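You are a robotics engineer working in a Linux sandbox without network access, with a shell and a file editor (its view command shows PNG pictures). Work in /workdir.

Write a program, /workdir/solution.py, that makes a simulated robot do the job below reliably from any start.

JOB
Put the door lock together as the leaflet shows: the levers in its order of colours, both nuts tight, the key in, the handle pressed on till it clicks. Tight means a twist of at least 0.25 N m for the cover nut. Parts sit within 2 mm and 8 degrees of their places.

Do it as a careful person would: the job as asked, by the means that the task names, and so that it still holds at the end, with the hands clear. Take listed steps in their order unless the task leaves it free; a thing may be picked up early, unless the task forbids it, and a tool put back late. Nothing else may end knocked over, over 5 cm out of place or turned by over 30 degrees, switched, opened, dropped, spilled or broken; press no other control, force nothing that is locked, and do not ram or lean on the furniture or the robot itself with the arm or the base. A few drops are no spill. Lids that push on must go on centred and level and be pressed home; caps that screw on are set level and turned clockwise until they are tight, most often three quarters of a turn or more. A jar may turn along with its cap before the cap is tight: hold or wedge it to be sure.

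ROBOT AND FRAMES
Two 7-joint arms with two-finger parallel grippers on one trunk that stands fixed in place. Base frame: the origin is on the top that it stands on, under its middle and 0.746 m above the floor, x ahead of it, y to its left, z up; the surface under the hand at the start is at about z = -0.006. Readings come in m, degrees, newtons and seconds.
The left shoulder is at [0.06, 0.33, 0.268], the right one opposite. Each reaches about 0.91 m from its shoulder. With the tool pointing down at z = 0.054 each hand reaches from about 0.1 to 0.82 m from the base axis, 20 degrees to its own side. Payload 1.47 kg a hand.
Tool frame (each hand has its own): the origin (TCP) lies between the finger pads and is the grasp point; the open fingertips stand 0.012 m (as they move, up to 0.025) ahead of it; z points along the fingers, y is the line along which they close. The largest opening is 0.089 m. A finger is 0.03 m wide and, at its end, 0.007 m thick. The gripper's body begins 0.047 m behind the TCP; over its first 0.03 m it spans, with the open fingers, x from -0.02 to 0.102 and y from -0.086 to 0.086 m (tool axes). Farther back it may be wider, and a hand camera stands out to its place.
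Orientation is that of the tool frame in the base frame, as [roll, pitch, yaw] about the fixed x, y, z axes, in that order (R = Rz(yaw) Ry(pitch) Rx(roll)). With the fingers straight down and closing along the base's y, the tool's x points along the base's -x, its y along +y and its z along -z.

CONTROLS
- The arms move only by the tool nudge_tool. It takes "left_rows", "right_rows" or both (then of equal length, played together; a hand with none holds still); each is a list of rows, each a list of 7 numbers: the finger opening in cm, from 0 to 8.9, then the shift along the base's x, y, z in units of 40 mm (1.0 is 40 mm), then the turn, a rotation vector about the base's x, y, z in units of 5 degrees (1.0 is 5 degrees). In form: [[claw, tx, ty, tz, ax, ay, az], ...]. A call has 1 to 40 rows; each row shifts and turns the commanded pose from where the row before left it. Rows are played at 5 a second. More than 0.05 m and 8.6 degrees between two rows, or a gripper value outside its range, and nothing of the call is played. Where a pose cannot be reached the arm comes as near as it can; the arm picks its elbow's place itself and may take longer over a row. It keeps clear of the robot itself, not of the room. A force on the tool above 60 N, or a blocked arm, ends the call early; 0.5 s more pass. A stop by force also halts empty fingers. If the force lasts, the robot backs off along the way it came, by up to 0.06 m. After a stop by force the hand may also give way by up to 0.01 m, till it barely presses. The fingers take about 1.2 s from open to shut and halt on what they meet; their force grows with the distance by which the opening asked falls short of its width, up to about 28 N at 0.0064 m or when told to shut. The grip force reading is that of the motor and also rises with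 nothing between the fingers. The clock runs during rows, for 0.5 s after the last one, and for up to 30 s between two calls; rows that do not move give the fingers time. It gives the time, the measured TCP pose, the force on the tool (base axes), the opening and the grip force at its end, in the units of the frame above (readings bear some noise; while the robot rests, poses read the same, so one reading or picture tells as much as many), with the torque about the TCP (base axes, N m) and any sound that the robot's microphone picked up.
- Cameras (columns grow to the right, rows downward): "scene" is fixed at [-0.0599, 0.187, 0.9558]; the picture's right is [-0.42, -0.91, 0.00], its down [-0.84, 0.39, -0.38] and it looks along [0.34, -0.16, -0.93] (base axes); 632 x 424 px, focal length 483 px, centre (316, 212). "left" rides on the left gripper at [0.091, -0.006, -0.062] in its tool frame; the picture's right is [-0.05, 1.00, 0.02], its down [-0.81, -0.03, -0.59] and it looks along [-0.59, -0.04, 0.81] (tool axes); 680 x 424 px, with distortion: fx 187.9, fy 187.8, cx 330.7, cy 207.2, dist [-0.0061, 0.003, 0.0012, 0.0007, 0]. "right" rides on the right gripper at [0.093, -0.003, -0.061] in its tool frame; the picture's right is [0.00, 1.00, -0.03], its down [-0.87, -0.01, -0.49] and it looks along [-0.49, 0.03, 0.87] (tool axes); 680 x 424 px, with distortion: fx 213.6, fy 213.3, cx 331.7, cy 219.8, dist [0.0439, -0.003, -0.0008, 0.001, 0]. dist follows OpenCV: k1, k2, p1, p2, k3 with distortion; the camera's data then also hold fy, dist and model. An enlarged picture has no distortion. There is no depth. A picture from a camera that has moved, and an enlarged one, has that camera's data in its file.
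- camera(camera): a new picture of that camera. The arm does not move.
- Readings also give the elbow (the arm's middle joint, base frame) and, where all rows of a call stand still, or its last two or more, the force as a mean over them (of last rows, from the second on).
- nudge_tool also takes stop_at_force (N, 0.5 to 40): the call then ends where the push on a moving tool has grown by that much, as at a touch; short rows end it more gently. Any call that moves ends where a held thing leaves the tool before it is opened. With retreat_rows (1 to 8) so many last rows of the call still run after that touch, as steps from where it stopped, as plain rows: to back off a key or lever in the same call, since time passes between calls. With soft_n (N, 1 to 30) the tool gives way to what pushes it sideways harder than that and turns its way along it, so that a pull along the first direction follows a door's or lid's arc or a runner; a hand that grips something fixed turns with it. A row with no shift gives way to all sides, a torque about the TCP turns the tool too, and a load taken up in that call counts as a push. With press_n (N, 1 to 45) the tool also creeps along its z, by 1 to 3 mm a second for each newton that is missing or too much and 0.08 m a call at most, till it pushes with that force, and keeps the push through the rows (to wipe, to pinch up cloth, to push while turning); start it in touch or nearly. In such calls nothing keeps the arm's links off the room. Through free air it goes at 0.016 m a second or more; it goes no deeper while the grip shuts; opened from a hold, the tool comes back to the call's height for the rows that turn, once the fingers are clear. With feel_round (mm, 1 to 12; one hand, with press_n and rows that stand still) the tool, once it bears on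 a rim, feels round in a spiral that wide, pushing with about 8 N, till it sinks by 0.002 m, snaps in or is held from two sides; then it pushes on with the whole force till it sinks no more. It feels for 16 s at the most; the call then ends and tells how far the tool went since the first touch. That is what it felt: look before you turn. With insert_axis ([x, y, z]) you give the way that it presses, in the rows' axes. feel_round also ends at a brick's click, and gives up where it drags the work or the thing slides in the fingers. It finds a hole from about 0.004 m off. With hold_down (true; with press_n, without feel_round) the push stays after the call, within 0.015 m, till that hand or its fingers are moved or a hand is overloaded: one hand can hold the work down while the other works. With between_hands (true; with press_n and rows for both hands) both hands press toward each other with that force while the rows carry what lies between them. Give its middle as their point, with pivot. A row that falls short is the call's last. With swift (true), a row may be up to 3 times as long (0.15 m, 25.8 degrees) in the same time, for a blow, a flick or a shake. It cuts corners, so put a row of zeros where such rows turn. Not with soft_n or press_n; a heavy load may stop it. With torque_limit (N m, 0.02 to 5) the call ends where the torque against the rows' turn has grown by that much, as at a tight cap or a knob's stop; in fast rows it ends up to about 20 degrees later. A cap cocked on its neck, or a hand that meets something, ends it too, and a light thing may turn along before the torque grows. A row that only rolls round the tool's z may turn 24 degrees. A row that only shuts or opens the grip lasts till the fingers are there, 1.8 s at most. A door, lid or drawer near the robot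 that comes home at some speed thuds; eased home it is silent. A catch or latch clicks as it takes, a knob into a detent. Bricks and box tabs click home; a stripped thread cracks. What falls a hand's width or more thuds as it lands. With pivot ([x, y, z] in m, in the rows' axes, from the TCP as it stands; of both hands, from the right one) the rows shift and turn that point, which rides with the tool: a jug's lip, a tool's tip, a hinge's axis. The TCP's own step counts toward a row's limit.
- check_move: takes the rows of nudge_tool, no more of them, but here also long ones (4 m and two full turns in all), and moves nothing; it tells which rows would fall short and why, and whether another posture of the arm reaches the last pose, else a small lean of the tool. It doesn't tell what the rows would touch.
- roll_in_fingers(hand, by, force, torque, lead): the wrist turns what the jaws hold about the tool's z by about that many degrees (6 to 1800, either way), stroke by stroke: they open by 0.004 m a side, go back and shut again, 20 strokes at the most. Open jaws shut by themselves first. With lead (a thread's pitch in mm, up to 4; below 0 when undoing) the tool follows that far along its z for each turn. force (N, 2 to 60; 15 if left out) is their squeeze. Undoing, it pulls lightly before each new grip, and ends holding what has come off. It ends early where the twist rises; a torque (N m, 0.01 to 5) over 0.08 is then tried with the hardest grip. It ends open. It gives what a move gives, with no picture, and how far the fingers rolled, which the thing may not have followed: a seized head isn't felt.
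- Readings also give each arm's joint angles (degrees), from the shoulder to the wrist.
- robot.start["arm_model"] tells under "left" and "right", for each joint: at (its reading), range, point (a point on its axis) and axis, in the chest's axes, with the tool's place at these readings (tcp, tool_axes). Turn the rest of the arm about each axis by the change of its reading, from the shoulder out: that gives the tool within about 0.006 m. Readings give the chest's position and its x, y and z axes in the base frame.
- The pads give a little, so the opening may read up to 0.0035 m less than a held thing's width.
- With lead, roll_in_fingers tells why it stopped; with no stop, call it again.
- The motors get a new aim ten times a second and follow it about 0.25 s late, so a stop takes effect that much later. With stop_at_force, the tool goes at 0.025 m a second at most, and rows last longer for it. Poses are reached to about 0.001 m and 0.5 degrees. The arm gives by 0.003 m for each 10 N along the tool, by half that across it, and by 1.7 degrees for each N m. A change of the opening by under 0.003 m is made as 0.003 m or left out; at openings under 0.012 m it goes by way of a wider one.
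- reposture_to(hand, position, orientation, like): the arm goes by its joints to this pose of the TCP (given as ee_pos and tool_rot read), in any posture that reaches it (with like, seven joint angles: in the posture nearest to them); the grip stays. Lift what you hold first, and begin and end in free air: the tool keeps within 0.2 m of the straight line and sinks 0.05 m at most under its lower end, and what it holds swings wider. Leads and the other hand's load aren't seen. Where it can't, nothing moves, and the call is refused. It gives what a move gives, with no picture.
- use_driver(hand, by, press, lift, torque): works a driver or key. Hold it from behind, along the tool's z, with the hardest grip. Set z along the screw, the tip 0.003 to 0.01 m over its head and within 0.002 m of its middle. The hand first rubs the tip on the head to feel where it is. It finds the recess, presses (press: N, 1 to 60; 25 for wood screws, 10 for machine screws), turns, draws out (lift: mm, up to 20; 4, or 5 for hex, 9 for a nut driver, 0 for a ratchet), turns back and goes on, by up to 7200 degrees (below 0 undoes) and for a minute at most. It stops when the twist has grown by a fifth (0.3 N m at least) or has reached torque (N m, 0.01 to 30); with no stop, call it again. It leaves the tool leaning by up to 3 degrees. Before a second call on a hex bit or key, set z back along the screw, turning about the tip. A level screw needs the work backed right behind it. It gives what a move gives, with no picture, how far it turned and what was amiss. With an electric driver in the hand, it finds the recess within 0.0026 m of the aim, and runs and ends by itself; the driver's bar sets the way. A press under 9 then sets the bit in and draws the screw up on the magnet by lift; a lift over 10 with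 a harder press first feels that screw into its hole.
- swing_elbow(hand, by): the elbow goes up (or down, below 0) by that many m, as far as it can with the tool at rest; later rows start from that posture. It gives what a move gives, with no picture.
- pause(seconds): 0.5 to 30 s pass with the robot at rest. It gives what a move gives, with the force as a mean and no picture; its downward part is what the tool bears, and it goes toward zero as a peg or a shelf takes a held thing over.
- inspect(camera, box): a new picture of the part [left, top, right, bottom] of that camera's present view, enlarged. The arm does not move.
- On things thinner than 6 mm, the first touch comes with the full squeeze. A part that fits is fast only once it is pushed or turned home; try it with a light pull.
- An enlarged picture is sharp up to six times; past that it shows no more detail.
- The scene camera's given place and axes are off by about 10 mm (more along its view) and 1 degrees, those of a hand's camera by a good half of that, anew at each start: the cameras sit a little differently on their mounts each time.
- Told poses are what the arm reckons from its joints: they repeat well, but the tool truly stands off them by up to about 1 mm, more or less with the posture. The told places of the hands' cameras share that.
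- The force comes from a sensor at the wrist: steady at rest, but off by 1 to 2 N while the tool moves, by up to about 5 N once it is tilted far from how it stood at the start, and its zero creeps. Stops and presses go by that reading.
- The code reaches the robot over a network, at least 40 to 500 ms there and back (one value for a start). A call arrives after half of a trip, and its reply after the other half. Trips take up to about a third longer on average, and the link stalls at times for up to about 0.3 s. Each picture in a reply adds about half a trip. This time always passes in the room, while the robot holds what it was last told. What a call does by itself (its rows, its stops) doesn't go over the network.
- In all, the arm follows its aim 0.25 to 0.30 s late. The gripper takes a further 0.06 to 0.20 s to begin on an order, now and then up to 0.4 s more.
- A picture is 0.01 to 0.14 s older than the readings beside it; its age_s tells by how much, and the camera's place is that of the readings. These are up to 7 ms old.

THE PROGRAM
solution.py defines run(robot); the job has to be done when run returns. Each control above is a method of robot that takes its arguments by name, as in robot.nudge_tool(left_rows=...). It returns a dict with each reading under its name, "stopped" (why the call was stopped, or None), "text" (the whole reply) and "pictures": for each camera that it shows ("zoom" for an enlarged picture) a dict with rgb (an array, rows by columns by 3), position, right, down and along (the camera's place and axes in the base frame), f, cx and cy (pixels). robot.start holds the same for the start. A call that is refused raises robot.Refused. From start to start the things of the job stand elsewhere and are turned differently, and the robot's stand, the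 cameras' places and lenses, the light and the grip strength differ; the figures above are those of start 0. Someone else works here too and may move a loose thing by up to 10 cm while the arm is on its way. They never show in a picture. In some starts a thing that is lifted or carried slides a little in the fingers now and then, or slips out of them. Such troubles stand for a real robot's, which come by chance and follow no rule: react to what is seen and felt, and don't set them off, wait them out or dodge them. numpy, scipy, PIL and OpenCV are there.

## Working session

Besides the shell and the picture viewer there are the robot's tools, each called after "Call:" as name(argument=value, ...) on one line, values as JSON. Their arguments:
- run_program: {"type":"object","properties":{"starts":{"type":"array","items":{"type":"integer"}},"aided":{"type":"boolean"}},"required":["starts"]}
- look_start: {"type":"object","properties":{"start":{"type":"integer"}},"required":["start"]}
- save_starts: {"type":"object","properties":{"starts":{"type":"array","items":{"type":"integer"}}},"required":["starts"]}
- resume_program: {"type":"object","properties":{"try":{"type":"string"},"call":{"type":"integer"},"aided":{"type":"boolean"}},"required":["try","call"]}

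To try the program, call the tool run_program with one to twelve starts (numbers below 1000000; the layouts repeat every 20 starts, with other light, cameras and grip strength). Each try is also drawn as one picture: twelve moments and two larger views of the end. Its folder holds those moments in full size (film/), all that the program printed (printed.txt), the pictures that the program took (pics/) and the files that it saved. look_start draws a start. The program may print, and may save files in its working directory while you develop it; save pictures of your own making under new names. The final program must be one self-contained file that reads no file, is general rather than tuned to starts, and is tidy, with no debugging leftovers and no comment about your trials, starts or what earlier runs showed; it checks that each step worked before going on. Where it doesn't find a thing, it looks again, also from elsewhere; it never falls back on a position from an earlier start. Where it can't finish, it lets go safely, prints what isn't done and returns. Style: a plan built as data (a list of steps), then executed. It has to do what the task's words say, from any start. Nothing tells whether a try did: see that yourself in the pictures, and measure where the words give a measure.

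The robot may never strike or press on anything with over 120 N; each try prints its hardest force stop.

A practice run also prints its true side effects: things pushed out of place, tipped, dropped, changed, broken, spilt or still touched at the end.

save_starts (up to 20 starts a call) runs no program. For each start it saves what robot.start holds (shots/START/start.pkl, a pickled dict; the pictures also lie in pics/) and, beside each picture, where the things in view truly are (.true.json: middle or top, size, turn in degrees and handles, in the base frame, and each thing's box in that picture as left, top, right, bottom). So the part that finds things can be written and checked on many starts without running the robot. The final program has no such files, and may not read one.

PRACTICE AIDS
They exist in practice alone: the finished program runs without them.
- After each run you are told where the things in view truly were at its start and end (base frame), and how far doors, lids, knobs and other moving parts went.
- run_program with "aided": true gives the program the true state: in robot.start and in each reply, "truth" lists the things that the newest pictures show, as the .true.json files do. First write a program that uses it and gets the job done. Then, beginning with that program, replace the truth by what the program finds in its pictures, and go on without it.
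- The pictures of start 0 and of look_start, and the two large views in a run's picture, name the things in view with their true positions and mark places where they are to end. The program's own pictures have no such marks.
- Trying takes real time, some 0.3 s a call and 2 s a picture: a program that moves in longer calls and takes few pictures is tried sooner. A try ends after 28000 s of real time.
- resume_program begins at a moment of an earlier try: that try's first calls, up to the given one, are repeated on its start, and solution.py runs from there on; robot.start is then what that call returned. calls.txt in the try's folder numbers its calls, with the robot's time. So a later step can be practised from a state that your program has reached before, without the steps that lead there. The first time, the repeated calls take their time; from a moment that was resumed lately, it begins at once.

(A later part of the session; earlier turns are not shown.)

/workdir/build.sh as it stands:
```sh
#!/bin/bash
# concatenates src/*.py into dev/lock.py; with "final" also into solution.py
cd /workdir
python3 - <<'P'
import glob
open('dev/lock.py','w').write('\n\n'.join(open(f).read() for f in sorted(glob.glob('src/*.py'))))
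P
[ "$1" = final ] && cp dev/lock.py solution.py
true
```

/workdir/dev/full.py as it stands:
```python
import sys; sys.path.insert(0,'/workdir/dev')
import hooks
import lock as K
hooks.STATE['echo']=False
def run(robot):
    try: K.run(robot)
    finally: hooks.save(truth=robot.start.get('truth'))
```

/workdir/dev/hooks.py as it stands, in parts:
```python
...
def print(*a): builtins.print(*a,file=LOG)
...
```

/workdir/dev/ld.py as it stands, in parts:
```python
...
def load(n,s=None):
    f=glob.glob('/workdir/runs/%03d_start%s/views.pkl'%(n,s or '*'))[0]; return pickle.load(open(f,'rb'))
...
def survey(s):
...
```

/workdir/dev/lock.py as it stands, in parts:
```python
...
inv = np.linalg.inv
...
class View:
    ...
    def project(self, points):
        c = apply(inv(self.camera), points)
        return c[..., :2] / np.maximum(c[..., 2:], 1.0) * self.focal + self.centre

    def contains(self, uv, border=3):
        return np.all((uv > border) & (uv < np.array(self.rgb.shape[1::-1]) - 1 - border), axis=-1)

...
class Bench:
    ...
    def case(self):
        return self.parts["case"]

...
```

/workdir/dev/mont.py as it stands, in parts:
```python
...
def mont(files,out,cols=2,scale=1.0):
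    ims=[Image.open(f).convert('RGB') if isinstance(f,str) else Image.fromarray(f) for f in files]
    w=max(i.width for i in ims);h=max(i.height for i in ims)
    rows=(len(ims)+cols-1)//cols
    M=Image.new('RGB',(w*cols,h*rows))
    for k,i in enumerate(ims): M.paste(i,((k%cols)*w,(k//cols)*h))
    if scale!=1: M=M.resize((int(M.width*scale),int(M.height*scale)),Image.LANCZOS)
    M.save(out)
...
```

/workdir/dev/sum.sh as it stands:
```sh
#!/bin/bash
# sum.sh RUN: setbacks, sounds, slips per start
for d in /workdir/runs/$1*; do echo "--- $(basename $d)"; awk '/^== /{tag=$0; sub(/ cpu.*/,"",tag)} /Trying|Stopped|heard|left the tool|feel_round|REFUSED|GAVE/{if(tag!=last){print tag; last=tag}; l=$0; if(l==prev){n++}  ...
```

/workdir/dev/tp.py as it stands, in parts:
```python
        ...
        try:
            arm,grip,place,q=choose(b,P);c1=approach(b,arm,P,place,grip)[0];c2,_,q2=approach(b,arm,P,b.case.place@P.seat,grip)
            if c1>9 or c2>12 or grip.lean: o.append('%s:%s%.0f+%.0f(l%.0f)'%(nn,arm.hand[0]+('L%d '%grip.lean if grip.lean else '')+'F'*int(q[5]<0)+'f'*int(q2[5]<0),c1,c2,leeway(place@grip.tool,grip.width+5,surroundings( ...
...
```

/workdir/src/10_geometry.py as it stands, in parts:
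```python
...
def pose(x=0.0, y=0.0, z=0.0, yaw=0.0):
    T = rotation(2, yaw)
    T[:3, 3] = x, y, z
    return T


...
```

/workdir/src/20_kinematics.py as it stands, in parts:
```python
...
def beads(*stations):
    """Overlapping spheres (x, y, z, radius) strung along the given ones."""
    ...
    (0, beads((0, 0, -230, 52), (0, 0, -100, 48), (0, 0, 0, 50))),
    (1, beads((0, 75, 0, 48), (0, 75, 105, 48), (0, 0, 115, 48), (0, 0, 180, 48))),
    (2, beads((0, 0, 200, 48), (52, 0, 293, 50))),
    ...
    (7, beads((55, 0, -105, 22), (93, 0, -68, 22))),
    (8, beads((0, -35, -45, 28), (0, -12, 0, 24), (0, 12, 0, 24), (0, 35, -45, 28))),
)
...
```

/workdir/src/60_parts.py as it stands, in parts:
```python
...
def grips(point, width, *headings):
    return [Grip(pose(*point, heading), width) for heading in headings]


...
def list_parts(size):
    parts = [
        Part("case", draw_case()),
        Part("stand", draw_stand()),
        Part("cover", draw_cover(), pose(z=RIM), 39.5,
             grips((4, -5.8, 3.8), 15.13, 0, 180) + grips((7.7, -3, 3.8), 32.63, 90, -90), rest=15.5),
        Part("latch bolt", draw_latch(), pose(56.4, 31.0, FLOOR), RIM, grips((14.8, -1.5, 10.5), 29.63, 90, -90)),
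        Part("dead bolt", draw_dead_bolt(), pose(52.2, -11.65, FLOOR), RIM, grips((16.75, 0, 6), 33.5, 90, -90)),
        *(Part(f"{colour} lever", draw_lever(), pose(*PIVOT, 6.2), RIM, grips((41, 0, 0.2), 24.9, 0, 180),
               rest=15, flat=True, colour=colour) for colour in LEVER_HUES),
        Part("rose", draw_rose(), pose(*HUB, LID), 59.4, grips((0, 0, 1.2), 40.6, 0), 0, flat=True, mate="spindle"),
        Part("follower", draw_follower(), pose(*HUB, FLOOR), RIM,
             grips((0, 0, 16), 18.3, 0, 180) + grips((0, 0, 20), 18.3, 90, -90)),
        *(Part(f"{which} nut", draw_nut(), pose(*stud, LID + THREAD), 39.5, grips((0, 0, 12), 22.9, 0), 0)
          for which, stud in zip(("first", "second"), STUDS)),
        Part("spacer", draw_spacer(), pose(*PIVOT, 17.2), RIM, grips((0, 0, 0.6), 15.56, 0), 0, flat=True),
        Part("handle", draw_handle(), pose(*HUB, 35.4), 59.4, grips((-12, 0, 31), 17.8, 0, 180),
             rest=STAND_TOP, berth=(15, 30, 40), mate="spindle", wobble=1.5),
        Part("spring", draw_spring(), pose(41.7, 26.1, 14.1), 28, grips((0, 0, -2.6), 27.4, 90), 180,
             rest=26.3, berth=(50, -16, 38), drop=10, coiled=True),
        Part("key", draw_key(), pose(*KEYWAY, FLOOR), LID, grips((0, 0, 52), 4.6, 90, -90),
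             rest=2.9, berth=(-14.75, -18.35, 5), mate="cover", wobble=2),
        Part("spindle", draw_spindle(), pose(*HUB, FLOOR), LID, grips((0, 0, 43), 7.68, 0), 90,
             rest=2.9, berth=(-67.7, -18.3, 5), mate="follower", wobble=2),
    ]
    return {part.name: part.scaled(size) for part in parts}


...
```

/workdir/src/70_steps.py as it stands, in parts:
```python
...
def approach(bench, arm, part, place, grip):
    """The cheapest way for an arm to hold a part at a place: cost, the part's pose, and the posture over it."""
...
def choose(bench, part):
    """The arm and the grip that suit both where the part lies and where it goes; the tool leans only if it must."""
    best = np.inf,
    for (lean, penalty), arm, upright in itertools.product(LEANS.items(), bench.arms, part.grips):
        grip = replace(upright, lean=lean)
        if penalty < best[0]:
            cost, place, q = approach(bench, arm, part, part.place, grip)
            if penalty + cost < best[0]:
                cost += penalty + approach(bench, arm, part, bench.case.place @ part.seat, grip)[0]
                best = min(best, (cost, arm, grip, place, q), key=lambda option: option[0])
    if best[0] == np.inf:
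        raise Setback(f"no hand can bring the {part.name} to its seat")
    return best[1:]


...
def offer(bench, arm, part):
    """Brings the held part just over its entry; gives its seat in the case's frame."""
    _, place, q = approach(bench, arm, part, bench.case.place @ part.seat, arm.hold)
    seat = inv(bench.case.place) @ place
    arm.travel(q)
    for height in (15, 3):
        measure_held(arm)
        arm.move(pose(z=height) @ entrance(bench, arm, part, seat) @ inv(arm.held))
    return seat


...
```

```bash
cd /workdir && cat runs/030*/log.txt | cut -c1-330; tail -5 runs/030*/printed.txt
```

```text
PRINT right left -60 0 0 d 175 {4: 146, 5: 31, 7: 20, 8: 51} i7 0 [ 99.  14. -20. 113.   6.  54. 136.] | right hand would fall short: row 11, 12, 13, 14, 15, 16, 17, 18, 19, 20, 21, 22, 23, 24, 25, 26, 27, 28, 29, 30, 31, 32, 33, 34, 35, 36 (row 11: the arm would meet the other arm; short by 0.005 m and 
PRINT right left -60 0 90 d 165 {4: 138, 5: 22, 7: 2, 8: 22} i7 1 [ 93.  15. -13. 111.   4.  54.  48.] | right hand would fall short: row 13, 14, 15, 16, 17, 18, 19, 20, 21, 22, 23, 24, 25, 26, 27, 28, 29, 30, 31, 32, 33, 34, 35, 36 (row 13: the arm would meet the other arm; short by 0.005 m and 0.0 degr
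PRINT right left -60 0 180 d 220 {4: 189, 5: 72, 7: 12, 8: 91} i7 8 [ 83.   7.  -7. 121.   1.  52. -44.] | right hand would fall short: row 2, 3, 4, 5, 6, 7, 8, 9, 10, 11, 12, 13, 14, 15, 16, 17, 18, 19, 20, 21, 22, 23, 24, 25, 26, 27, 28, 29, 30, 31, 32, 33, 34, 35, 36 (row 2: the arm would meet the other
PRINT right left -60 0 -90 d 170 {4: 142, 5: 26, 7: 6, 8: 26} i7 4 [  92.   14.  -12.  112.    4.   54. -132.] | right hand would fall short: row 12, 13, 14, 15, 16, 17, 18, 19, 20, 21, 22, 23, 24, 25, 26, 27, 28, 29, 30, 31, 32, 33, 34, 35, 36 (row 12: the arm would meet the other arm; short by 0.004 m and 0.0 
PRINT right left -60 20 0 d 130 {4: 156, 5: 43, 7: 24, 8: 37} i7 0 [-41. -23. 116. 120.  51.  45. 104.] | right hand would fall short: row 20, 21, 22, 23, 24, 25, 26, 27, 28, 29, 30, 31, 32, 33, 34, 35, 36 (row 20: the arm would meet the other arm; short by 0.005 m and 0.0 degrees; no clear posture reache
PRINT right left -60 35 90 d 95 {4: 149, 5: 47, 7: -2, 8: 3} i7 1 [-34. -36. 104. 121.  85.  54.  -8.] | right hand would fall short: row 27, 28, 29, 30, 31, 32, 33, 34, 35, 36 (row 27: the arm would meet the other arm; short by 0.005 m and 0.0 degrees; no clear posture reaches the last pose from here)
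PRINT right left -60 35 -90 d 100 {4: 123, 5: 51, 7: 0, 8: 6} i7 4 [ 107.   42.  -54.   99. -100.  -61.  -12.] | right hand would fall short: row 26, 27, 28, 29, 30, 31, 32, 33, 34, 35, 36 (row 26: the arm would meet the other arm; short by 0.005 m and 0.0 degrees; no clear posture reaches the last pose from her
PRINT right left -60 45 180 d 120 {4: 188, 5: 94, 7: -6, 8: 59} i7 8 [ 149.   41.  -83.  130.  102.   64. -112.] | right hand would fall short: row 22, 23, 24, 25, 26, 27, 28, 29, 30, 31, 32, 33, 34, 35, 36 (row 22: the arm would meet the other arm; short by 0.005 m and 0.0 degrees; no clear posture reaches the la
PRINT right left -60 30 180 d 155 {4: 199, 5: 93, 7: -5, 8: 69} i7 8 [-36. -16. 109. 129.  64.  40. -92.] | right hand would fall short: row 15, 16, 17, 18, 19, 20, 21, 22, 23, 24, 25, 26, 27, 28, 29, 30, 31, 32, 33, 34, 35, 36 (row 15: the arm would meet the other arm; short by 0.005 m and 0.0 degrees; no 
PRINT right left -60 60 180 d 85 {4: 216, 5: 94, 7: -6, 8: 35} i7 8 [ 10.  55.  59. 121. -98. -13.  24.] | right hand would fall short: row 29, 30, 31, 32, 33, 34, 35, 36 (row 29: the arm would meet the other arm; short by 0.005 m and 0.0 degrees; no clear posture reaches the last pose from here)
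PRINT left left -40 0 0 d 120 {4: 78, 5: 6, 7: -6, 8: 21} i7 0 [   4.  -43.  -24.  162.  161.  -59. -144.] | left hand would fall short: row 22, 23, 24, 25, 26, 27, 28, 29, 30, 31, 32, 33, 34, 35, 36 (row 22: the arm would meet the robot's body; short by 0.005 m and 0.0 degrees; no clear posture reaches the 
PRINT left left -40 0 90 d 125 {4: 90, 5: 40, 7: 10, 8: 13} i7 4 [ -83.  -41.   24.  162. -161.  -58.   56.] | left hand would fall short: row 21, 22, 23, 24, 25, 26, 27, 28, 29, 30, 31, 32, 33, 34, 35, 36 (row 21: the arm would meet the robot's body; short by 0.005 m and 0.0 degrees; no clear posture reaches 
PRINT left left -40 0 -90 d 130 {4: 56, 5: 45, 7: 15, 8: 18} i7 1 [ -94. -107.   38.  175.   39.  111.   40.] | left hand would fall short: row 20, 21, 22, 23, 24, 25, 26, 27, 28, 29, 30, 31, 32, 33, 34, 35, 36 (row 20: the arm would meet the robot's body; short by 0.003 m and 0.0 degrees; no clear posture reac
PRINT left left -40 20 0 d 75 {4: 59, 5: 48, 7: 28, 8: 13} i7 2 [-40. -69.   0. 173.   0.  95.   0.] | left hand would fall short: row 31, 32, 33, 34, 35, 36 (row 31: the arm would meet the robot's body; short by 0.005 m and 0.0 degrees; no clear posture reaches the last pose from here)
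PRINT left left -40 35 90 d 80 {4: 81, 5: 92, 7: 28, 8: 13} i7 4 [-37. -41.  -4. 165.  -1.  91. -88.] | left hand would fall short: row 30, 31, 32, 33, 34, 35, 36 (row 30: the arm would meet the robot's body; short by 0.004 m and 0.0 degrees; no clear posture reaches the last pose from here)
PRINT left left -40 35 -90 d 80 {4: 81, 5: 92, 7: 28, 8: 13} i7 1 [-43. -41.   4. 165.   1.  91.  88.] | left hand would fall short: row 30, 31, 32, 33, 34, 35, 36 (row 30: the arm would meet the robot's body; short by 0.004 m and 0.0 degrees; no clear posture reaches the last pose from here)
PRINT left left -40 45 180 d 75 {4: 100, 5: 111, 7: 3, 8: 22} i7 8 [-108.  -66.   68.  158.   28.  107.  132.] | left hand would fall short: row 31, 32, 33, 34, 35, 36 (row 31: the arm would meet the robot's body; short by 0.004 m and 0.0 degrees; no clear posture reaches the last pose from here)
PRINT left left -40 30 180 d 110 {4: 93, 5: 109, 7: 4, 8: 52} i7 8 [-100.  -68.   56.  160.   30.  102.  136.] | left hand would fall short: row 24, 25, 26, 27, 28, 29, 30, 31, 32, 33, 34, 35, 36 (row 24: the arm would meet the robot's body; short by 0.005 m and 0.0 degrees; no clear posture reaches the last pos
PRINT left left -40 60 180 d 100 {4: 72, 5: 98, 7: -9, 8: 50} i7 8 [ 55.  40. -94. 146.  19. 102. 148.] | left hand would fall short: row 26, 27, 28, 29, 30, 31, 32, 33, 34, 35, 36 (row 26: the arm would meet the robot's body; short by 0.005 m and 0.0 degrees; no clear posture reaches the last pose from h
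```

```bash
cd /workdir && python3 - <<'E'
def sub(f,a,b):
    s=open('src/'+f).read(); assert s.count(a)>=1,(f,a); open('src/'+f,'w').write(s.replace(a,b))
sub('20_kinematics.py','beads((0, 75, 0, 48), (0, 75, 105, 48)','beads((0, 75, 0, 58), (0, 75, 105, 48)')
sub('20_kinematics.py','(0, -12, 0, 24), (0, 12, 0, 24)','(0, -12, 0, 16), (0, 12, 0, 16)')
sub('70_steps.py','-40: 14','-45: 14')
sub('70_steps.py','approach(bench, arm, part, bench.case.place @ part.seat, grip)','approach(bench, arm, part, pose(z=part.drop) @ bench.case.place @ part.seat, grip)')
sub('70_steps.py','''    _, place, q = approach(bench, arm, part, bench.case.place @ part.seat, arm.hold)
    seat = inv(bench.case.place) @ place
''','''    raised = pose(z=part.drop) @ bench.case.place
    _, place, q = approach(bench, arm, part, raised @ part.seat, arm.hold)
    seat = inv(raised) @ place
''')
sub('60_parts.py','grips((0, 0, 20), 18.3, 90, -90)','grips((0, 0, 20), 18.3, *range(30, 360, 60))')
E
./build.sh; cd dev; export OMP_NUM_THREADS=1; sed -i 's/approach(b,arm,P,b.case.place@P.seat,grip)/approach(b,arm,P,pose(z=P.drop)@b.case.place@P.seat,grip)/' tp.py
(python3 tp.py $(seq 20 29) > o1.txt 2>&1 &  python3 tp.py $(seq 30 39) > o2.txt 2>&1; wait); cat o1.txt o2.txt; python3 - <<'E'
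from ld import *
V,T=survey(33);print(len(V));D=pickle.load(open(sorted(glob.glob('/workdir/runs/00[679]_start33/views.pkl'))[-1],'rb'))
ims=[cv2.imread('/workdir/shots/13/pics/000_scene.png')[...,::-1]]+[v.rgb for v in V if v.contains(v.project(np.array([571.,312,0])))][:3]
mont(ims,'a.png',2,1)
E
```

```text
20 12s 64 moves spar:rL15 4+1(l20) covr:rF11+2(l20) sect:lF11+0(l20)
21 12s 49 moves sprg:l11+3(l-2)
22 11s 44 moves
23 11s 52 moves sprg:l10+3(l-2)
24 13s 57 moves sprg:lL-20 1+4(l2)
25 12s 50 moves sprg:l10+3(l-2)
26 13s 69 moves spar:lF11+0(l20)
27 14s 78 moves
28 13s 72 moves
29 12s 46 moves
30 11s 44 moves
31 11s 53 moves
32 11s 45 moves
33 12s 50 moves folr:lL-45 F3+4(l20)
34 12s 46 moves
35 12s 44 moves folr:lL15 F13+3(l20) sprg:lL15 5+2(l-1)
36 14s 76 moves
37 13s 48 moves
38 13s 53 moves folr:lL-45 6+3(l20)
39 12s 53 moves
14
```

View /workdir/dev/a.png

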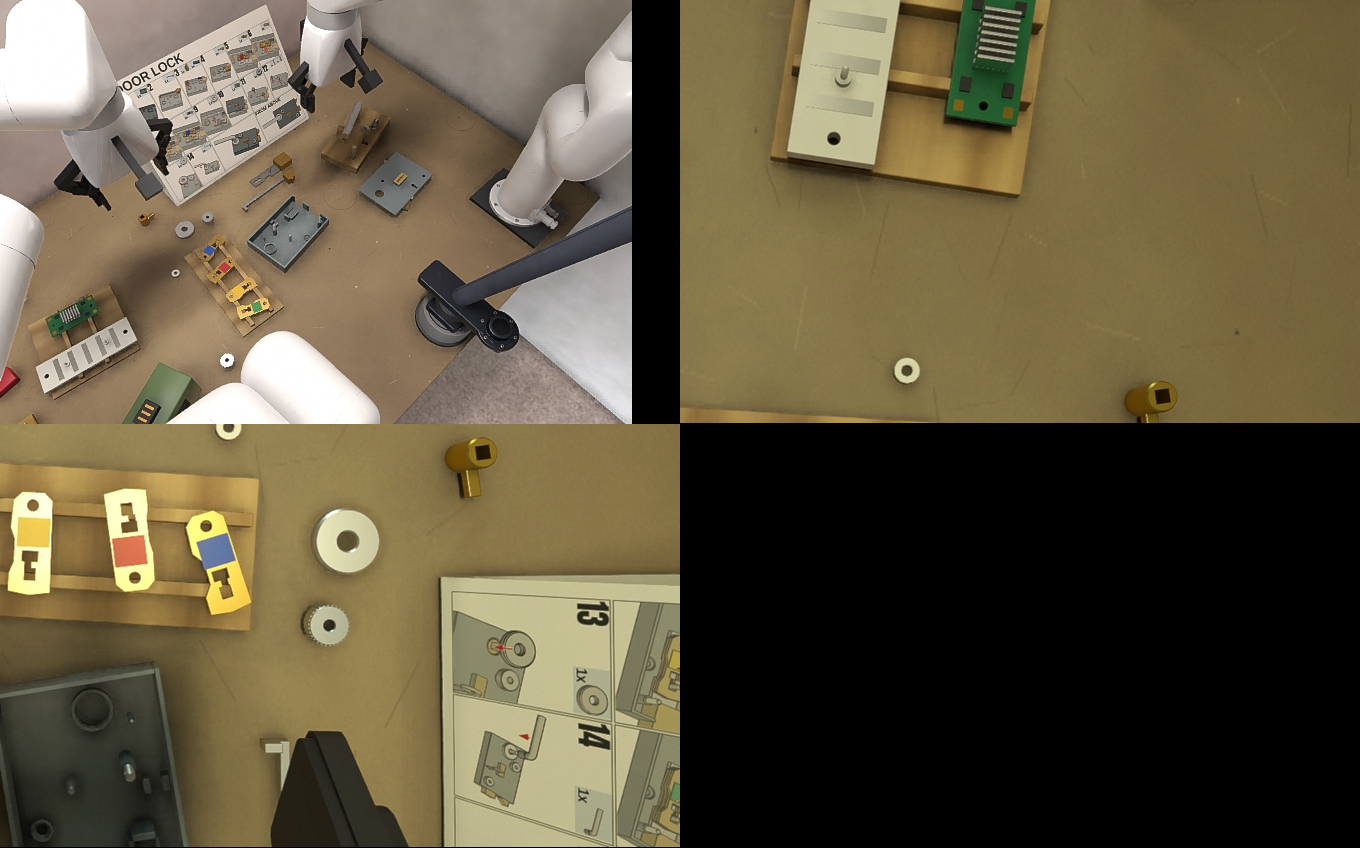

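```bash
cd /workdir && cp dev/full.py solution.py
```

```text
(no output)
```

Call:
run_program(starts=[44,45,46,47,55,60])

```text
start 44: the program ran to its end; ended at 297 s after 225 calls; force stops 0; side effects: none; picture: runs/031_start44/film.png
truly, at the start (base frame, m): lock case middle [0.308, 0.005, 0.015], turned -86.0 degrees; red lock lever middle [0.215, 0.238, 0.011], turned 103.0 degrees; yellow lock lever middle [0.326, 0.211, 0.011], turned 74.0 degrees; green lock lever middle [0.372, 0.197, 0.011], turned -100.0 degrees; blue lock lever middle [0.269, 0.226, 0.011], turned 68.0 degrees; latch bolt middle [0.526, 0.11, 0.004], turned -87.0 degrees; dead bolt middle [0.451, 0.006, 0.005], turned -92.0 degrees; brass follower middle [0.462, 0.209, 0.007], turned 15.0 degrees; nylon spacer middle [0.268, 0.323, -0.003], turned -93.0 degrees; handle rose middle [0.36, 0.38, -0.002], turned -85.0 degrees; lock cover middle [0.189, -0.193, 0.016], turned 153.0 degrees; square spindle middle [0.447, -0.136, 0.027], turned -99.0 degrees; door key middle [0.44, -0.189, 0.036], turned -97.0 degrees; coil spring middle [0.418, -0.235, 0.022], turned 74.0 degrees; cover nut middle [0.179, 0.336, 0.004], turned 96.0 degrees; cover nut middle [0.518, 0.269, 0.004], turned 84.0 degrees
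truly, at the end (base frame, m): lock case middle [0.307, 0.005, 0.015], turned -86.0 degrees; red lock lever middle [0.297, -0.008, 0.003], turned -86.0 degrees; yellow lock lever middle [0.297, -0.009, 0.006], turned -86.0 degrees; green lock lever middle [0.372, 0.197, 0.011], turned -100.0 degrees; blue lock lever middle [0.269, 0.226, 0.011], turned 68.0 degrees; latch bolt middle [0.34, -0.005, 0.007], turned -86.0 degrees; dead bolt middle [0.298, -0.029, 0.007], turned -87.0 degrees; brass follower middle [0.32, 0.057, 0.01], turned -86.0 degrees; nylon spacer middle [0.268, 0.323, -0.003], turned -93.0 degrees; handle rose middle [0.36, 0.38, -0.002], turned -85.0 degrees; lock cover middle [0.189, -0.193, 0.016], turned 153.0 degrees; square spindle middle [0.447, -0.136, 0.027], turned -99.0 degrees; door key middle [0.44, -0.189, 0.036], turned -97.0 degrees; coil spring middle [0.337, -0.036, 0.009], turned -85.0 degrees; cover nut middle [0.179, 0.336, 0.004], turned 96.0 degrees; cover nut middle [0.518, 0.269, 0.004], turned 84.0 degrees

start 45: the program ran to its end; ended at 1018 s after 774 calls; force stops 0; side effects: lock spindle is still touched; picture: runs/031_start45/film.png
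truly, at the start (base frame, m): lock case middle [0.315, 0.05, 0.011], turned -90.0 degrees; red lock lever middle [0.219, 0.184, 0.007], turned 129.0 degrees; yellow lock lever middle [0.319, 0.246, 0.007], turned 125.0 degrees; green lock lever middle [0.263, 0.216, 0.007], turned -60.0 degrees; blue lock lever middle [0.166, 0.152, 0.007], turned -55.0 degrees; latch bolt middle [0.428, 0.031, 0.001], turned -97.0 degrees; dead bolt middle [0.484, 0.092, 0.002], turned -88.0 degrees; brass follower middle [0.215, 0.376, 0.004], turned -118.0 degrees; nylon spacer middle [0.415, 0.316, -0.005], turned -122.0 degrees; handle rose middle [0.467, 0.305, -0.004], turned -94.0 degrees; lock cover middle [0.305, -0.178, 0.015], turned 99.0 degrees; square spindle middle [0.428, -0.126, 0.023], turned -156.0 degrees; door key middle [0.438, -0.177, 0.032], turned -78.0 degrees; coil spring middle [0.466, -0.227, 0.018], turned 113.0 degrees; cover nut middle [0.388, 0.399, 0.001], turned 136.0 degrees; cover nut middle [0.449, 0.253, 0.001], turned 110.0 degrees
truly, at the end (base frame, m): lock case middle [0.315, 0.051, 0.011], turned -92.0 degrees; red lock lever middle [0.303, 0.039, 0.0], turned -92.0 degrees; yellow lock lever middle [0.303, 0.039, 0.003], turned -92.0 degrees; green lock lever middle [0.304, 0.038, 0.006], turned -92.0 degrees; blue lock lever middle [0.303, 0.039, 0.008], turned -92.0 degrees; latch bolt middle [0.345, 0.039, 0.004], turned -92.0 degrees; dead bolt middle [0.302, 0.019, 0.004], turned -91.0 degrees; brass follower middle [0.332, 0.101, 0.007], turned -91.0 degrees; nylon spacer middle [0.304, 0.061, 0.013], turned -49.0 degrees; handle rose middle [0.467, 0.305, -0.004], turned -94.0 degrees; lock cover middle [0.315, 0.051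, 0.023], turned -91.0 degrees; square spindle middle [0.293, 0.35, 0.556], turned -85.0 degrees; door key middle [0.278, 0.035, 0.031], turned -89.0 degrees; coil spring middle [0.341, 0.009, 0.006], turned -92.0 degrees; cover nut middle [0.338, 0.068, 0.029], turned 166.0 degrees; cover nut middle [0.276, -0.002, 0.029], turned -81.0 degrees

start 46: the program ran to its end; ended at 449 s after 282 calls; force stops 0; side effects: none; picture: runs/031_start46/film.png
truly, at the start (base frame, m): lock case middle [0.242, -0.024, 0.015], turned -77.0 degrees; red lock lever middle [0.195, 0.169, 0.012], turned -84.0 degrees; yellow lock lever middle [0.245, 0.181, 0.012], turned -77.0 degrees; green lock lever middle [0.355, 0.206, 0.012], turned -77.0 degrees; blue lock lever middle [0.298, 0.193, 0.012], turned -85.0 degrees; latch bolt middle [0.387, -0.03, 0.005], turned -93.0 degrees; dead bolt middle [0.45, 0.063, 0.005], turned -68.0 degrees; brass follower middle [0.485, 0.198, 0.008], turned 168.0 degrees; nylon spacer middle [0.171, 0.298, -0.002], turned -106.0 degrees; handle rose middle [0.358, 0.303, -0.001], turned -46.0 degrees; lock cover middle [0.193, -0.219, 0.018], turned 97.0 degrees; square spindle middle [0.37, -0.167, 0.027], turned -3.0 degrees; door key middle [0.356, -0.217, 0.035], turned -106.0 degrees; coil spring middle [0.326, -0.261, 0.022], turned 69.0 degrees; cover nut middle [0.472, 0.309, 0.005], turned 105.0 degrees; cover nut middle [0.25, 0.341, 0.005], turned 90.0 degrees
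truly, at the end (base frame, m): lock case middle [0.249, -0.021, 0.015], turned -78.0 degrees; red lock lever middle [0.241, -0.036, 0.003], turned -78.0 degrees; yellow lock lever middle [0.24, -0.036, 0.006], turned -78.0 degrees; green lock lever middle [0.24, -0.036, 0.009], turned -78.0 degrees; blue lock lever middle [0.241, -0.036, 0.012], turned -78.0 degrees; latch bolt middle [0.281, -0.024, 0.008], turned -78.0 degrees; dead bolt middle [0.245, -0.055, 0.008], turned -78.0 degrees; brass follower middle [0.254, 0.032, 0.01], turned -69.0 degrees; nylon spacer middle [0.171, 0.298, -0.002], turned -106.0 degrees; handle rose middle [0.358, 0.303, -0.001], turned -46.0 degrees; lock cover middle [0.193, -0.219, 0.018], turned 97.0 degrees; square spindle middle [0.37, -0.167, 0.027], turned -3.0 degrees; door key middle [0.356, -0.217, 0.035], turned -106.0 degrees; coil spring middle [0.282, -0.055, 0.015], turned -70.0 degrees; cover nut middle [0.472, 0.309, 0.005], turned 105.0 degrees; cover nut middle [0.25, 0.341, 0.005], turned 90.0 degrees

start 47: the program ran to its end; ended at 1377 s after 746 calls; force stops 0; side effects: none; picture: runs/031_start47/film.png
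truly, at the start (base frame, m): lock case middle [0.252, -0.338, 0.019], turned -88.0 degrees; red lock lever middle [0.145, -0.125, 0.017], turned 74.0 degrees; yellow lock lever middle [0.263, -0.157, 0.017], turned -86.0 degrees; green lock lever middle [0.205, -0.143, 0.017], turned 60.0 degrees; blue lock lever middle [0.312, -0.173, 0.017], turned -115.0 degrees; latch bolt middle [0.36, -0.276, 0.009], turned -97.0 degrees; dead bolt middle [0.424, -0.307, 0.009], turned -86.0 degrees; brass follower middle [0.109, -0.043, 0.012], turned -113.0 degrees; nylon spacer middle [0.316, -0.027, 0.002], turned -61.0 degrees; handle rose middle [0.336, 0.016, 0.003], turned -94.0 degrees; lock cover middle [0.195, -0.572, 0.022], turned 30.0 degrees; square spindle middle [0.405, -0.46, 0.031], turned 69.0 degrees; door key middle [0.397, -0.513, 0.04], turned -98.0 degrees; coil spring middle [0.388, -0.575, 0.026], turned 82.0 degrees; cover nut middle [0.47, 0.006, 0.009], turned 117.0 degrees; cover nut middle [0.413, -0.054, 0.009], turned 84.0 degrees
truly, at the end (base frame, m): lock case middle [0.267, -0.334, 0.019], turned -84.0 degrees; yellow lock lever middle [0.257, -0.348, 0.01], turned -84.0 degrees; green lock lever middle [0.257, -0.348, 0.013], turned -84.0 degrees; blue lock lever middle [0.257, -0.348, 0.016], turned -84.0 degrees; latch bolt middle [0.299, -0.343, 0.012], turned -84.0 degrees; dead bolt middle [0.259, -0.368, 0.012], turned -84.0 degrees; brass follower middle [0.278, -0.283, 0.015], turned -83.0 degrees; nylon spacer middle [0.255, -0.326, 0.02], turned 80.0 degrees; handle rose middle [0.336, 0.016, 0.003], turned -94.0 degrees; lock cover middle [0.268, -0.335, 0.031], turned -84.0 degrees; square spindle middle [0.405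, -0.461, 0.031], turned 69.0 degrees; door key middle [0.397, -0.513, 0.04], turned -98.0 degrees; coil spring middle [0.297, -0.372, 0.014], turned -80.0 degrees; cover nut middle [0.289, -0.314, 0.037], turned -73.0 degrees; cover nut middle [0.236, -0.393, 0.042], turned -26.0 degrees; door handle middle [0.439, -0.569, 0.048], turned -111.0 degrees

start 55: the program ran to its end; ended at 250 s after 198 calls; force stops 0; side effects: none; picture: runs/031_start55/film.png
truly, at the start (base frame, m): lock case middle [0.268, -0.041, 0.012], turned -99.0 degrees; red lock lever middle [0.245, 0.143, 0.009], turned -93.0 degrees; yellow lock lever middle [0.406, 0.144, 0.009], turned -89.0 degrees; green lock lever middle [0.301, 0.143, 0.009], turned -94.0 degrees; blue lock lever middle [0.353, 0.144, 0.009], turned -93.0 degrees; latch bolt middle [0.444, -0.048, 0.002], turned 87.0 degrees; dead bolt middle [0.365, -0.066, 0.002], turned 93.0 degrees; nylon spacer middle [0.268, 0.31, -0.005], turned -117.0 degrees; handle rose middle [0.354, 0.29, -0.004], turned -34.0 degrees; lock cover middle [0.282, -0.224, 0.014], turned 71.0 degrees; square spindle middle [0.405, -0.161, 0.024], turned 160.0 degrees; door key middle [0.399, -0.213, 0.032], turned -97.0 degrees; coil spring middle [0.412, -0.277, 0.019], turned 79.0 degrees; cover nut middle [0.386, 0.372, 0.002], turned 122.0 degrees; cover nut middle [0.448, 0.292, 0.002], turned 92.0 degrees; door handle middle [0.447, -0.253, 0.041], turned -97.0 degrees
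truly, at the end (base frame, m): lock case middle [0.268, -0.041, 0.012], turned -99.0 degrees; red lock lever middle [0.245, 0.143, 0.009], turned -93.0 degrees; yellow lock lever middle [0.406, 0.144, 0.009], turned -89.0 degrees; green lock lever middle [0.301, 0.143, 0.009], turned -94.0 degrees; blue lock lever middle [0.353, 0.144, 0.009], turned -93.0 degrees; latch bolt middle [0.444, -0.048, 0.002], turned 87.0 degrees; dead bolt middle [0.365, -0.066, 0.002], turned 93.0 degrees; brass follower middle [0.126, 0.266, 0.004], turned -79.0 degrees; nylon spacer middle [0.268, 0.31, -0.005], turned -117.0 degrees; handle rose middle [0.354, 0.29, -0.004], turned -34.0 degrees; lock cover middle [0.282, -0.224, 0.014], turned 71.0 degrees; square spindle middle [0.405, -0.161, 0.024], turned 160.0 degrees; door key middle [0.399, -0.213, 0.032], turned -97.0 degrees; coil spring middle [0.412, -0.277, 0.019], turned 79.0 degrees; cover nut middle [0.386, 0.372, 0.002], turned 122.0 degrees; cover nut middle [0.448, 0.292, 0.002], turned 92.0 degrees

start 60: the program ran to its end; ended at 243 s after 199 calls; force stops 0; side effects: none; picture: runs/031_start60/film.png
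truly, at the start (base frame, m): lock case middle [0.247, -0.013, 0.013], turned -49.0 degrees; red lock lever middle [0.373, 0.19, 0.01], turned -72.0 degrees; yellow lock lever middle [0.258, 0.173, 0.01], turned -81.0 degrees; green lock lever middle [0.206, 0.162, 0.01], turned 96.0 degrees; blue lock lever middle [0.318, 0.18, 0.01], turned 99.0 degrees; latch bolt middle [0.42, -0.04, 0.003], turned -91.0 degrees; dead bolt middle [0.377, 0.021, 0.003], turned -95.0 degrees; brass follower middle [0.431, 0.264, 0.006], turned -16.0 degrees; nylon spacer middle [0.153, 0.32, -0.004], turned -78.0 degrees; handle rose middle [0.31, 0.282, -0.003], turned -111.0 degrees; lock cover middle [0.171, -0.208, 0.015], turned -6.0 degrees; square spindle middle [0.399, -0.151, 0.025], turned 152.0 degrees; door key middle [0.386, -0.202, 0.033], turned -114.0 degrees; coil spring middle [0.367, -0.272, 0.02], turned 76.0 degrees; cover nut middle [0.402, 0.367, 0.003], turned 113.0 degrees; cover nut middle [0.106, 0.223, 0.003], turned 124.0 degrees
truly, at the end (base frame, m): lock case middle [0.247, -0.013, 0.013], turned -49.0 degrees; red lock lever middle [0.373, 0.19, 0.01], turned -72.0 degrees; yellow lock lever middle [0.258, 0.173, 0.01], turned -81.0 degrees; green lock lever middle [0.206, 0.162, 0.01], turned 96.0 degrees; blue lock lever middle [0.318, 0.18, 0.01], turned 99.0 degrees; latch bolt middle [0.278, -0.003, 0.006], turned -49.0 degrees; dead bolt middle [0.378, 0.02, 0.003], turned -95.0 degrees; brass follower middle [0.226, 0.034, 0.009], turned -50.0 degrees; nylon spacer middle [0.153, 0.32, -0.004], turned -78.0 degrees; handle rose middle [0.31, 0.282, -0.003], turned -111.0 degrees; lock cover middle [0.171, -0.208, 0.015], turned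 -6.0 degrees; square spindle middle [0.398, -0.158, 0.025], turned 153.0 degrees; door key middle [0.383, -0.21, 0.033], turned -114.0 degrees; coil spring middle [0.293, -0.029, 0.008], turned -53.0 degrees; cover nut middle [0.402, 0.367, 0.003], turned 113.0 degrees; cover nut middle [0.106, 0.223, 0.003], turned 124.0 degrees
```

```bash
cd /workdir; dev/sum.sh 031 220; tail -n 3 runs/031*/printed.txt
```

```text
--- 031_start44
== set_in yellow lever call 172
   #191 t255 r nudge [298.7 -28.7  42.4] g0.0 F [0.1 0.4 0.6] {'stop_at_force': 4.0} stopped in row 7 (right hand): the held thing left the tool; the commanded pose is now the measured one
PRINT Trying again: the yellow lever is not in the fingers.
PRINT Trying again: the yellow lever is not where it should be.
PRINT Trying again: the yellow lever is not to be found.
PRINT Stopped: the yellow lever is not where it should be. Not done: set_in yellow lever, set_in green lever, set_in blue lever, set_in spacer, set_in cover, set_in first nut, tighten first nut, set_in second nut, tighte
--- 031_start45
== set_in follower call 76
   #92 REFUSED the robot refused reposture_to: it found no way there; nothing moved
   #93 REFUSED the robot refused reposture_to: it found no way there; nothing moved
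   #94 REFUSED the robot refused reposture_to: it found no way there; nothing moved
== set_in key call 704
   #728 t973 l nudge [285.3  35.1  72.7] g4.0 F [-0.5 -0.8  0.7] {'press_n': 5, 'insert_axis': [0, 0, -1], 'feel_round': 3} the left tool went since the first touch: [0.0008, 0.0004, -0.0109] stopped in row 1 (left hand)
== set_in spindle call 735
PRINT Trying again: the case is not where it should be.
PRINT Trying again: the case is not to be found.
   #770 t1018 r repos [271.2  91.8 209.5] g88.8 F [ 0.4 -0.4  0.9] [ 70.  15.   2. 101. -19.  83. 132.] cl90  heard: thud, thud
PRINT Stopped: the case is not to be found. Not done: set_in spindle, set_in rose, set_in handle, press_home handle
--- 031_start46
== set_in latch bolt call 48
   #69 t120 l nudge [288.5 -85.8  34.8] g29.3 F [-0.4  0.6  0.4] {'press_n': 5, 'insert_axis': [0, 0, -1], 'feel_round': 3} the left tool went since the first touch: [0.0011, 0.0, -0.0219] stopped in row 1 (left hand): i
== set_in follower call 76
   #101 t176 r nudge [244.5  28.5  38.7] g17.7 F [-0.2 -0.3  0.5] {'press_n': 5, 'insert_axis': [0, 0, -1], 'feel_round': 3} the right tool went since the first touch: [0.0035, 0.0025, -0.0066] stopped in row 1 (right ha
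== set_in spacer call 260
   #263 REFUSED the robot refused reposture_to: it found no way there; nothing moved
   #266 REFUSED the robot refused reposture_to: it found no way there; nothing moved
   #268 REFUSED the robot refused reposture_to: it found no way there; nothing moved
   #270 REFUSED the robot refused reposture_to: it found no way there; nothing moved
   #272 REFUSED the robot refused reposture_to: it found no way there; nothing moved
PRINT Trying again: the robot refused reposture_to: it found no way there; nothing moved.
   #273 REFUSED the robot refused reposture_to: it found no way there; nothing moved
   #275 REFUSED the robot refused reposture_to: it found no way there; nothing moved
PRINT Trying again: the robot refused reposture_to: it found no way there; nothing moved.
   #276 REFUSED the robot refused reposture_to: it found no way there; nothing moved
   #278 REFUSED the robot refused reposture_to: it found no way there; nothing moved
PRINT Trying again: the robot refused reposture_to: it found no way there; nothing moved.
   #279 REFUSED the robot refused reposture_to: it found no way there; nothing moved
   #280 REFUSED the robot refused reposture_to: it found no way there; nothing moved
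PRINT Trying again: the robot refused reposture_to: it found no way there; nothing moved.
   #281 REFUSED the robot refused reposture_to: it found no way there; nothing moved
   #282 REFUSED the robot refused reposture_to: it found no way there; nothing moved
PRINT Stopped: the robot refused reposture_to: it found no way there; nothing moved. Not done: set_in spacer, set_in cover, set_in first nut, tighten first nut, set_in second nut, tighten second nut, set_in key, set_in s
--- 031_start47
   #13 REFUSED the robot refused reposture_to: it found no way there; nothing moved
== set_in dead bolt call 136
   #149 REFUSED the robot refused reposture_to: it found no way there; nothing moved
   #150 REFUSED the robot refused reposture_to: it found no way there; nothing moved
   #153 REFUSED the robot refused reposture_to: it found no way there; nothing moved
== set_in red lever call 167
   #183 REFUSED the robot refused reposture_to: it found no way there; nothing moved
   #184 REFUSED the robot refused reposture_to: it found no way there; nothing moved
== set_in yellow lever call 199
   #215 REFUSED the robot refused reposture_to: it found no way there; nothing moved
   #216 REFUSED the robot refused reposture_to: it found no way there; nothing moved
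== set_in green lever call 231
   #247 REFUSED the robot refused reposture_to: it found no way there; nothing moved
   #248 REFUSED the robot refused reposture_to: it found no way there; nothing moved
== set_in blue lever call 263
   #277 REFUSED the robot refused reposture_to: it found no way there; nothing moved
   #278 REFUSED the robot refused reposture_to: it found no way there; nothing moved
   #280 REFUSED the robot refused reposture_to: it found no way there; nothing moved
== set_in cover call 322
   #337 REFUSED the robot refused reposture_to: it found no way there; nothing moved
   #338 REFUSED the robot refused reposture_to: it found no way there; nothing moved
== tighten first nut call 381
PRINT Trying again: the first nut does not come tight.
== set_in second nut call 634
   #650 REFUSED the robot refused reposture_to: it found no way there; nothing moved
   #651 REFUSED the robot refused reposture_to: it found no way there; nothing moved
== tighten second nut call 666
PRINT Trying again: the case is not where it should be.
PRINT Trying again: the case is not to be found.
PRINT Stopped: the case is not to be found. Not done: tighten second nut, set_in key, set_in spindle, set_in rose, set_in handle, press_home handle
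--- 031_start55
PRINT Trying again: the leaflet's colours cannot be read.
PRINT Stopped: the leaflet's colours cannot be read. Not done: set_in latch bolt, set_in follower, set_in spring, set_in dead bolt, set_in levers, set_in spacer, set_in cover, set_in first nut, tighten first nut, set_in 
--- 031_start60
== set_in spring call 98
PRINT Trying again: the fingers met something beside the spring.
== set_in dead bolt call 158
PRINT Trying again: the fingers met something beside the dead bolt.
PRINT Stopped: the fingers met something beside the dead bolt. Not done: set_in dead bolt, set_in red lever, set_in yellow lever, set_in green lever, set_in blue lever, set_in spacer, set_in cover, set_in first nut, tigh
==> runs/031_start44/printed.txt <==

==> runs/031_start45/printed.txt <==

==> runs/031_start46/printed.txt <==

==> runs/031_start47/printed.txt <==

==> runs/031_start55/printed.txt <==

==> runs/031_start60/printed.txt <==
```

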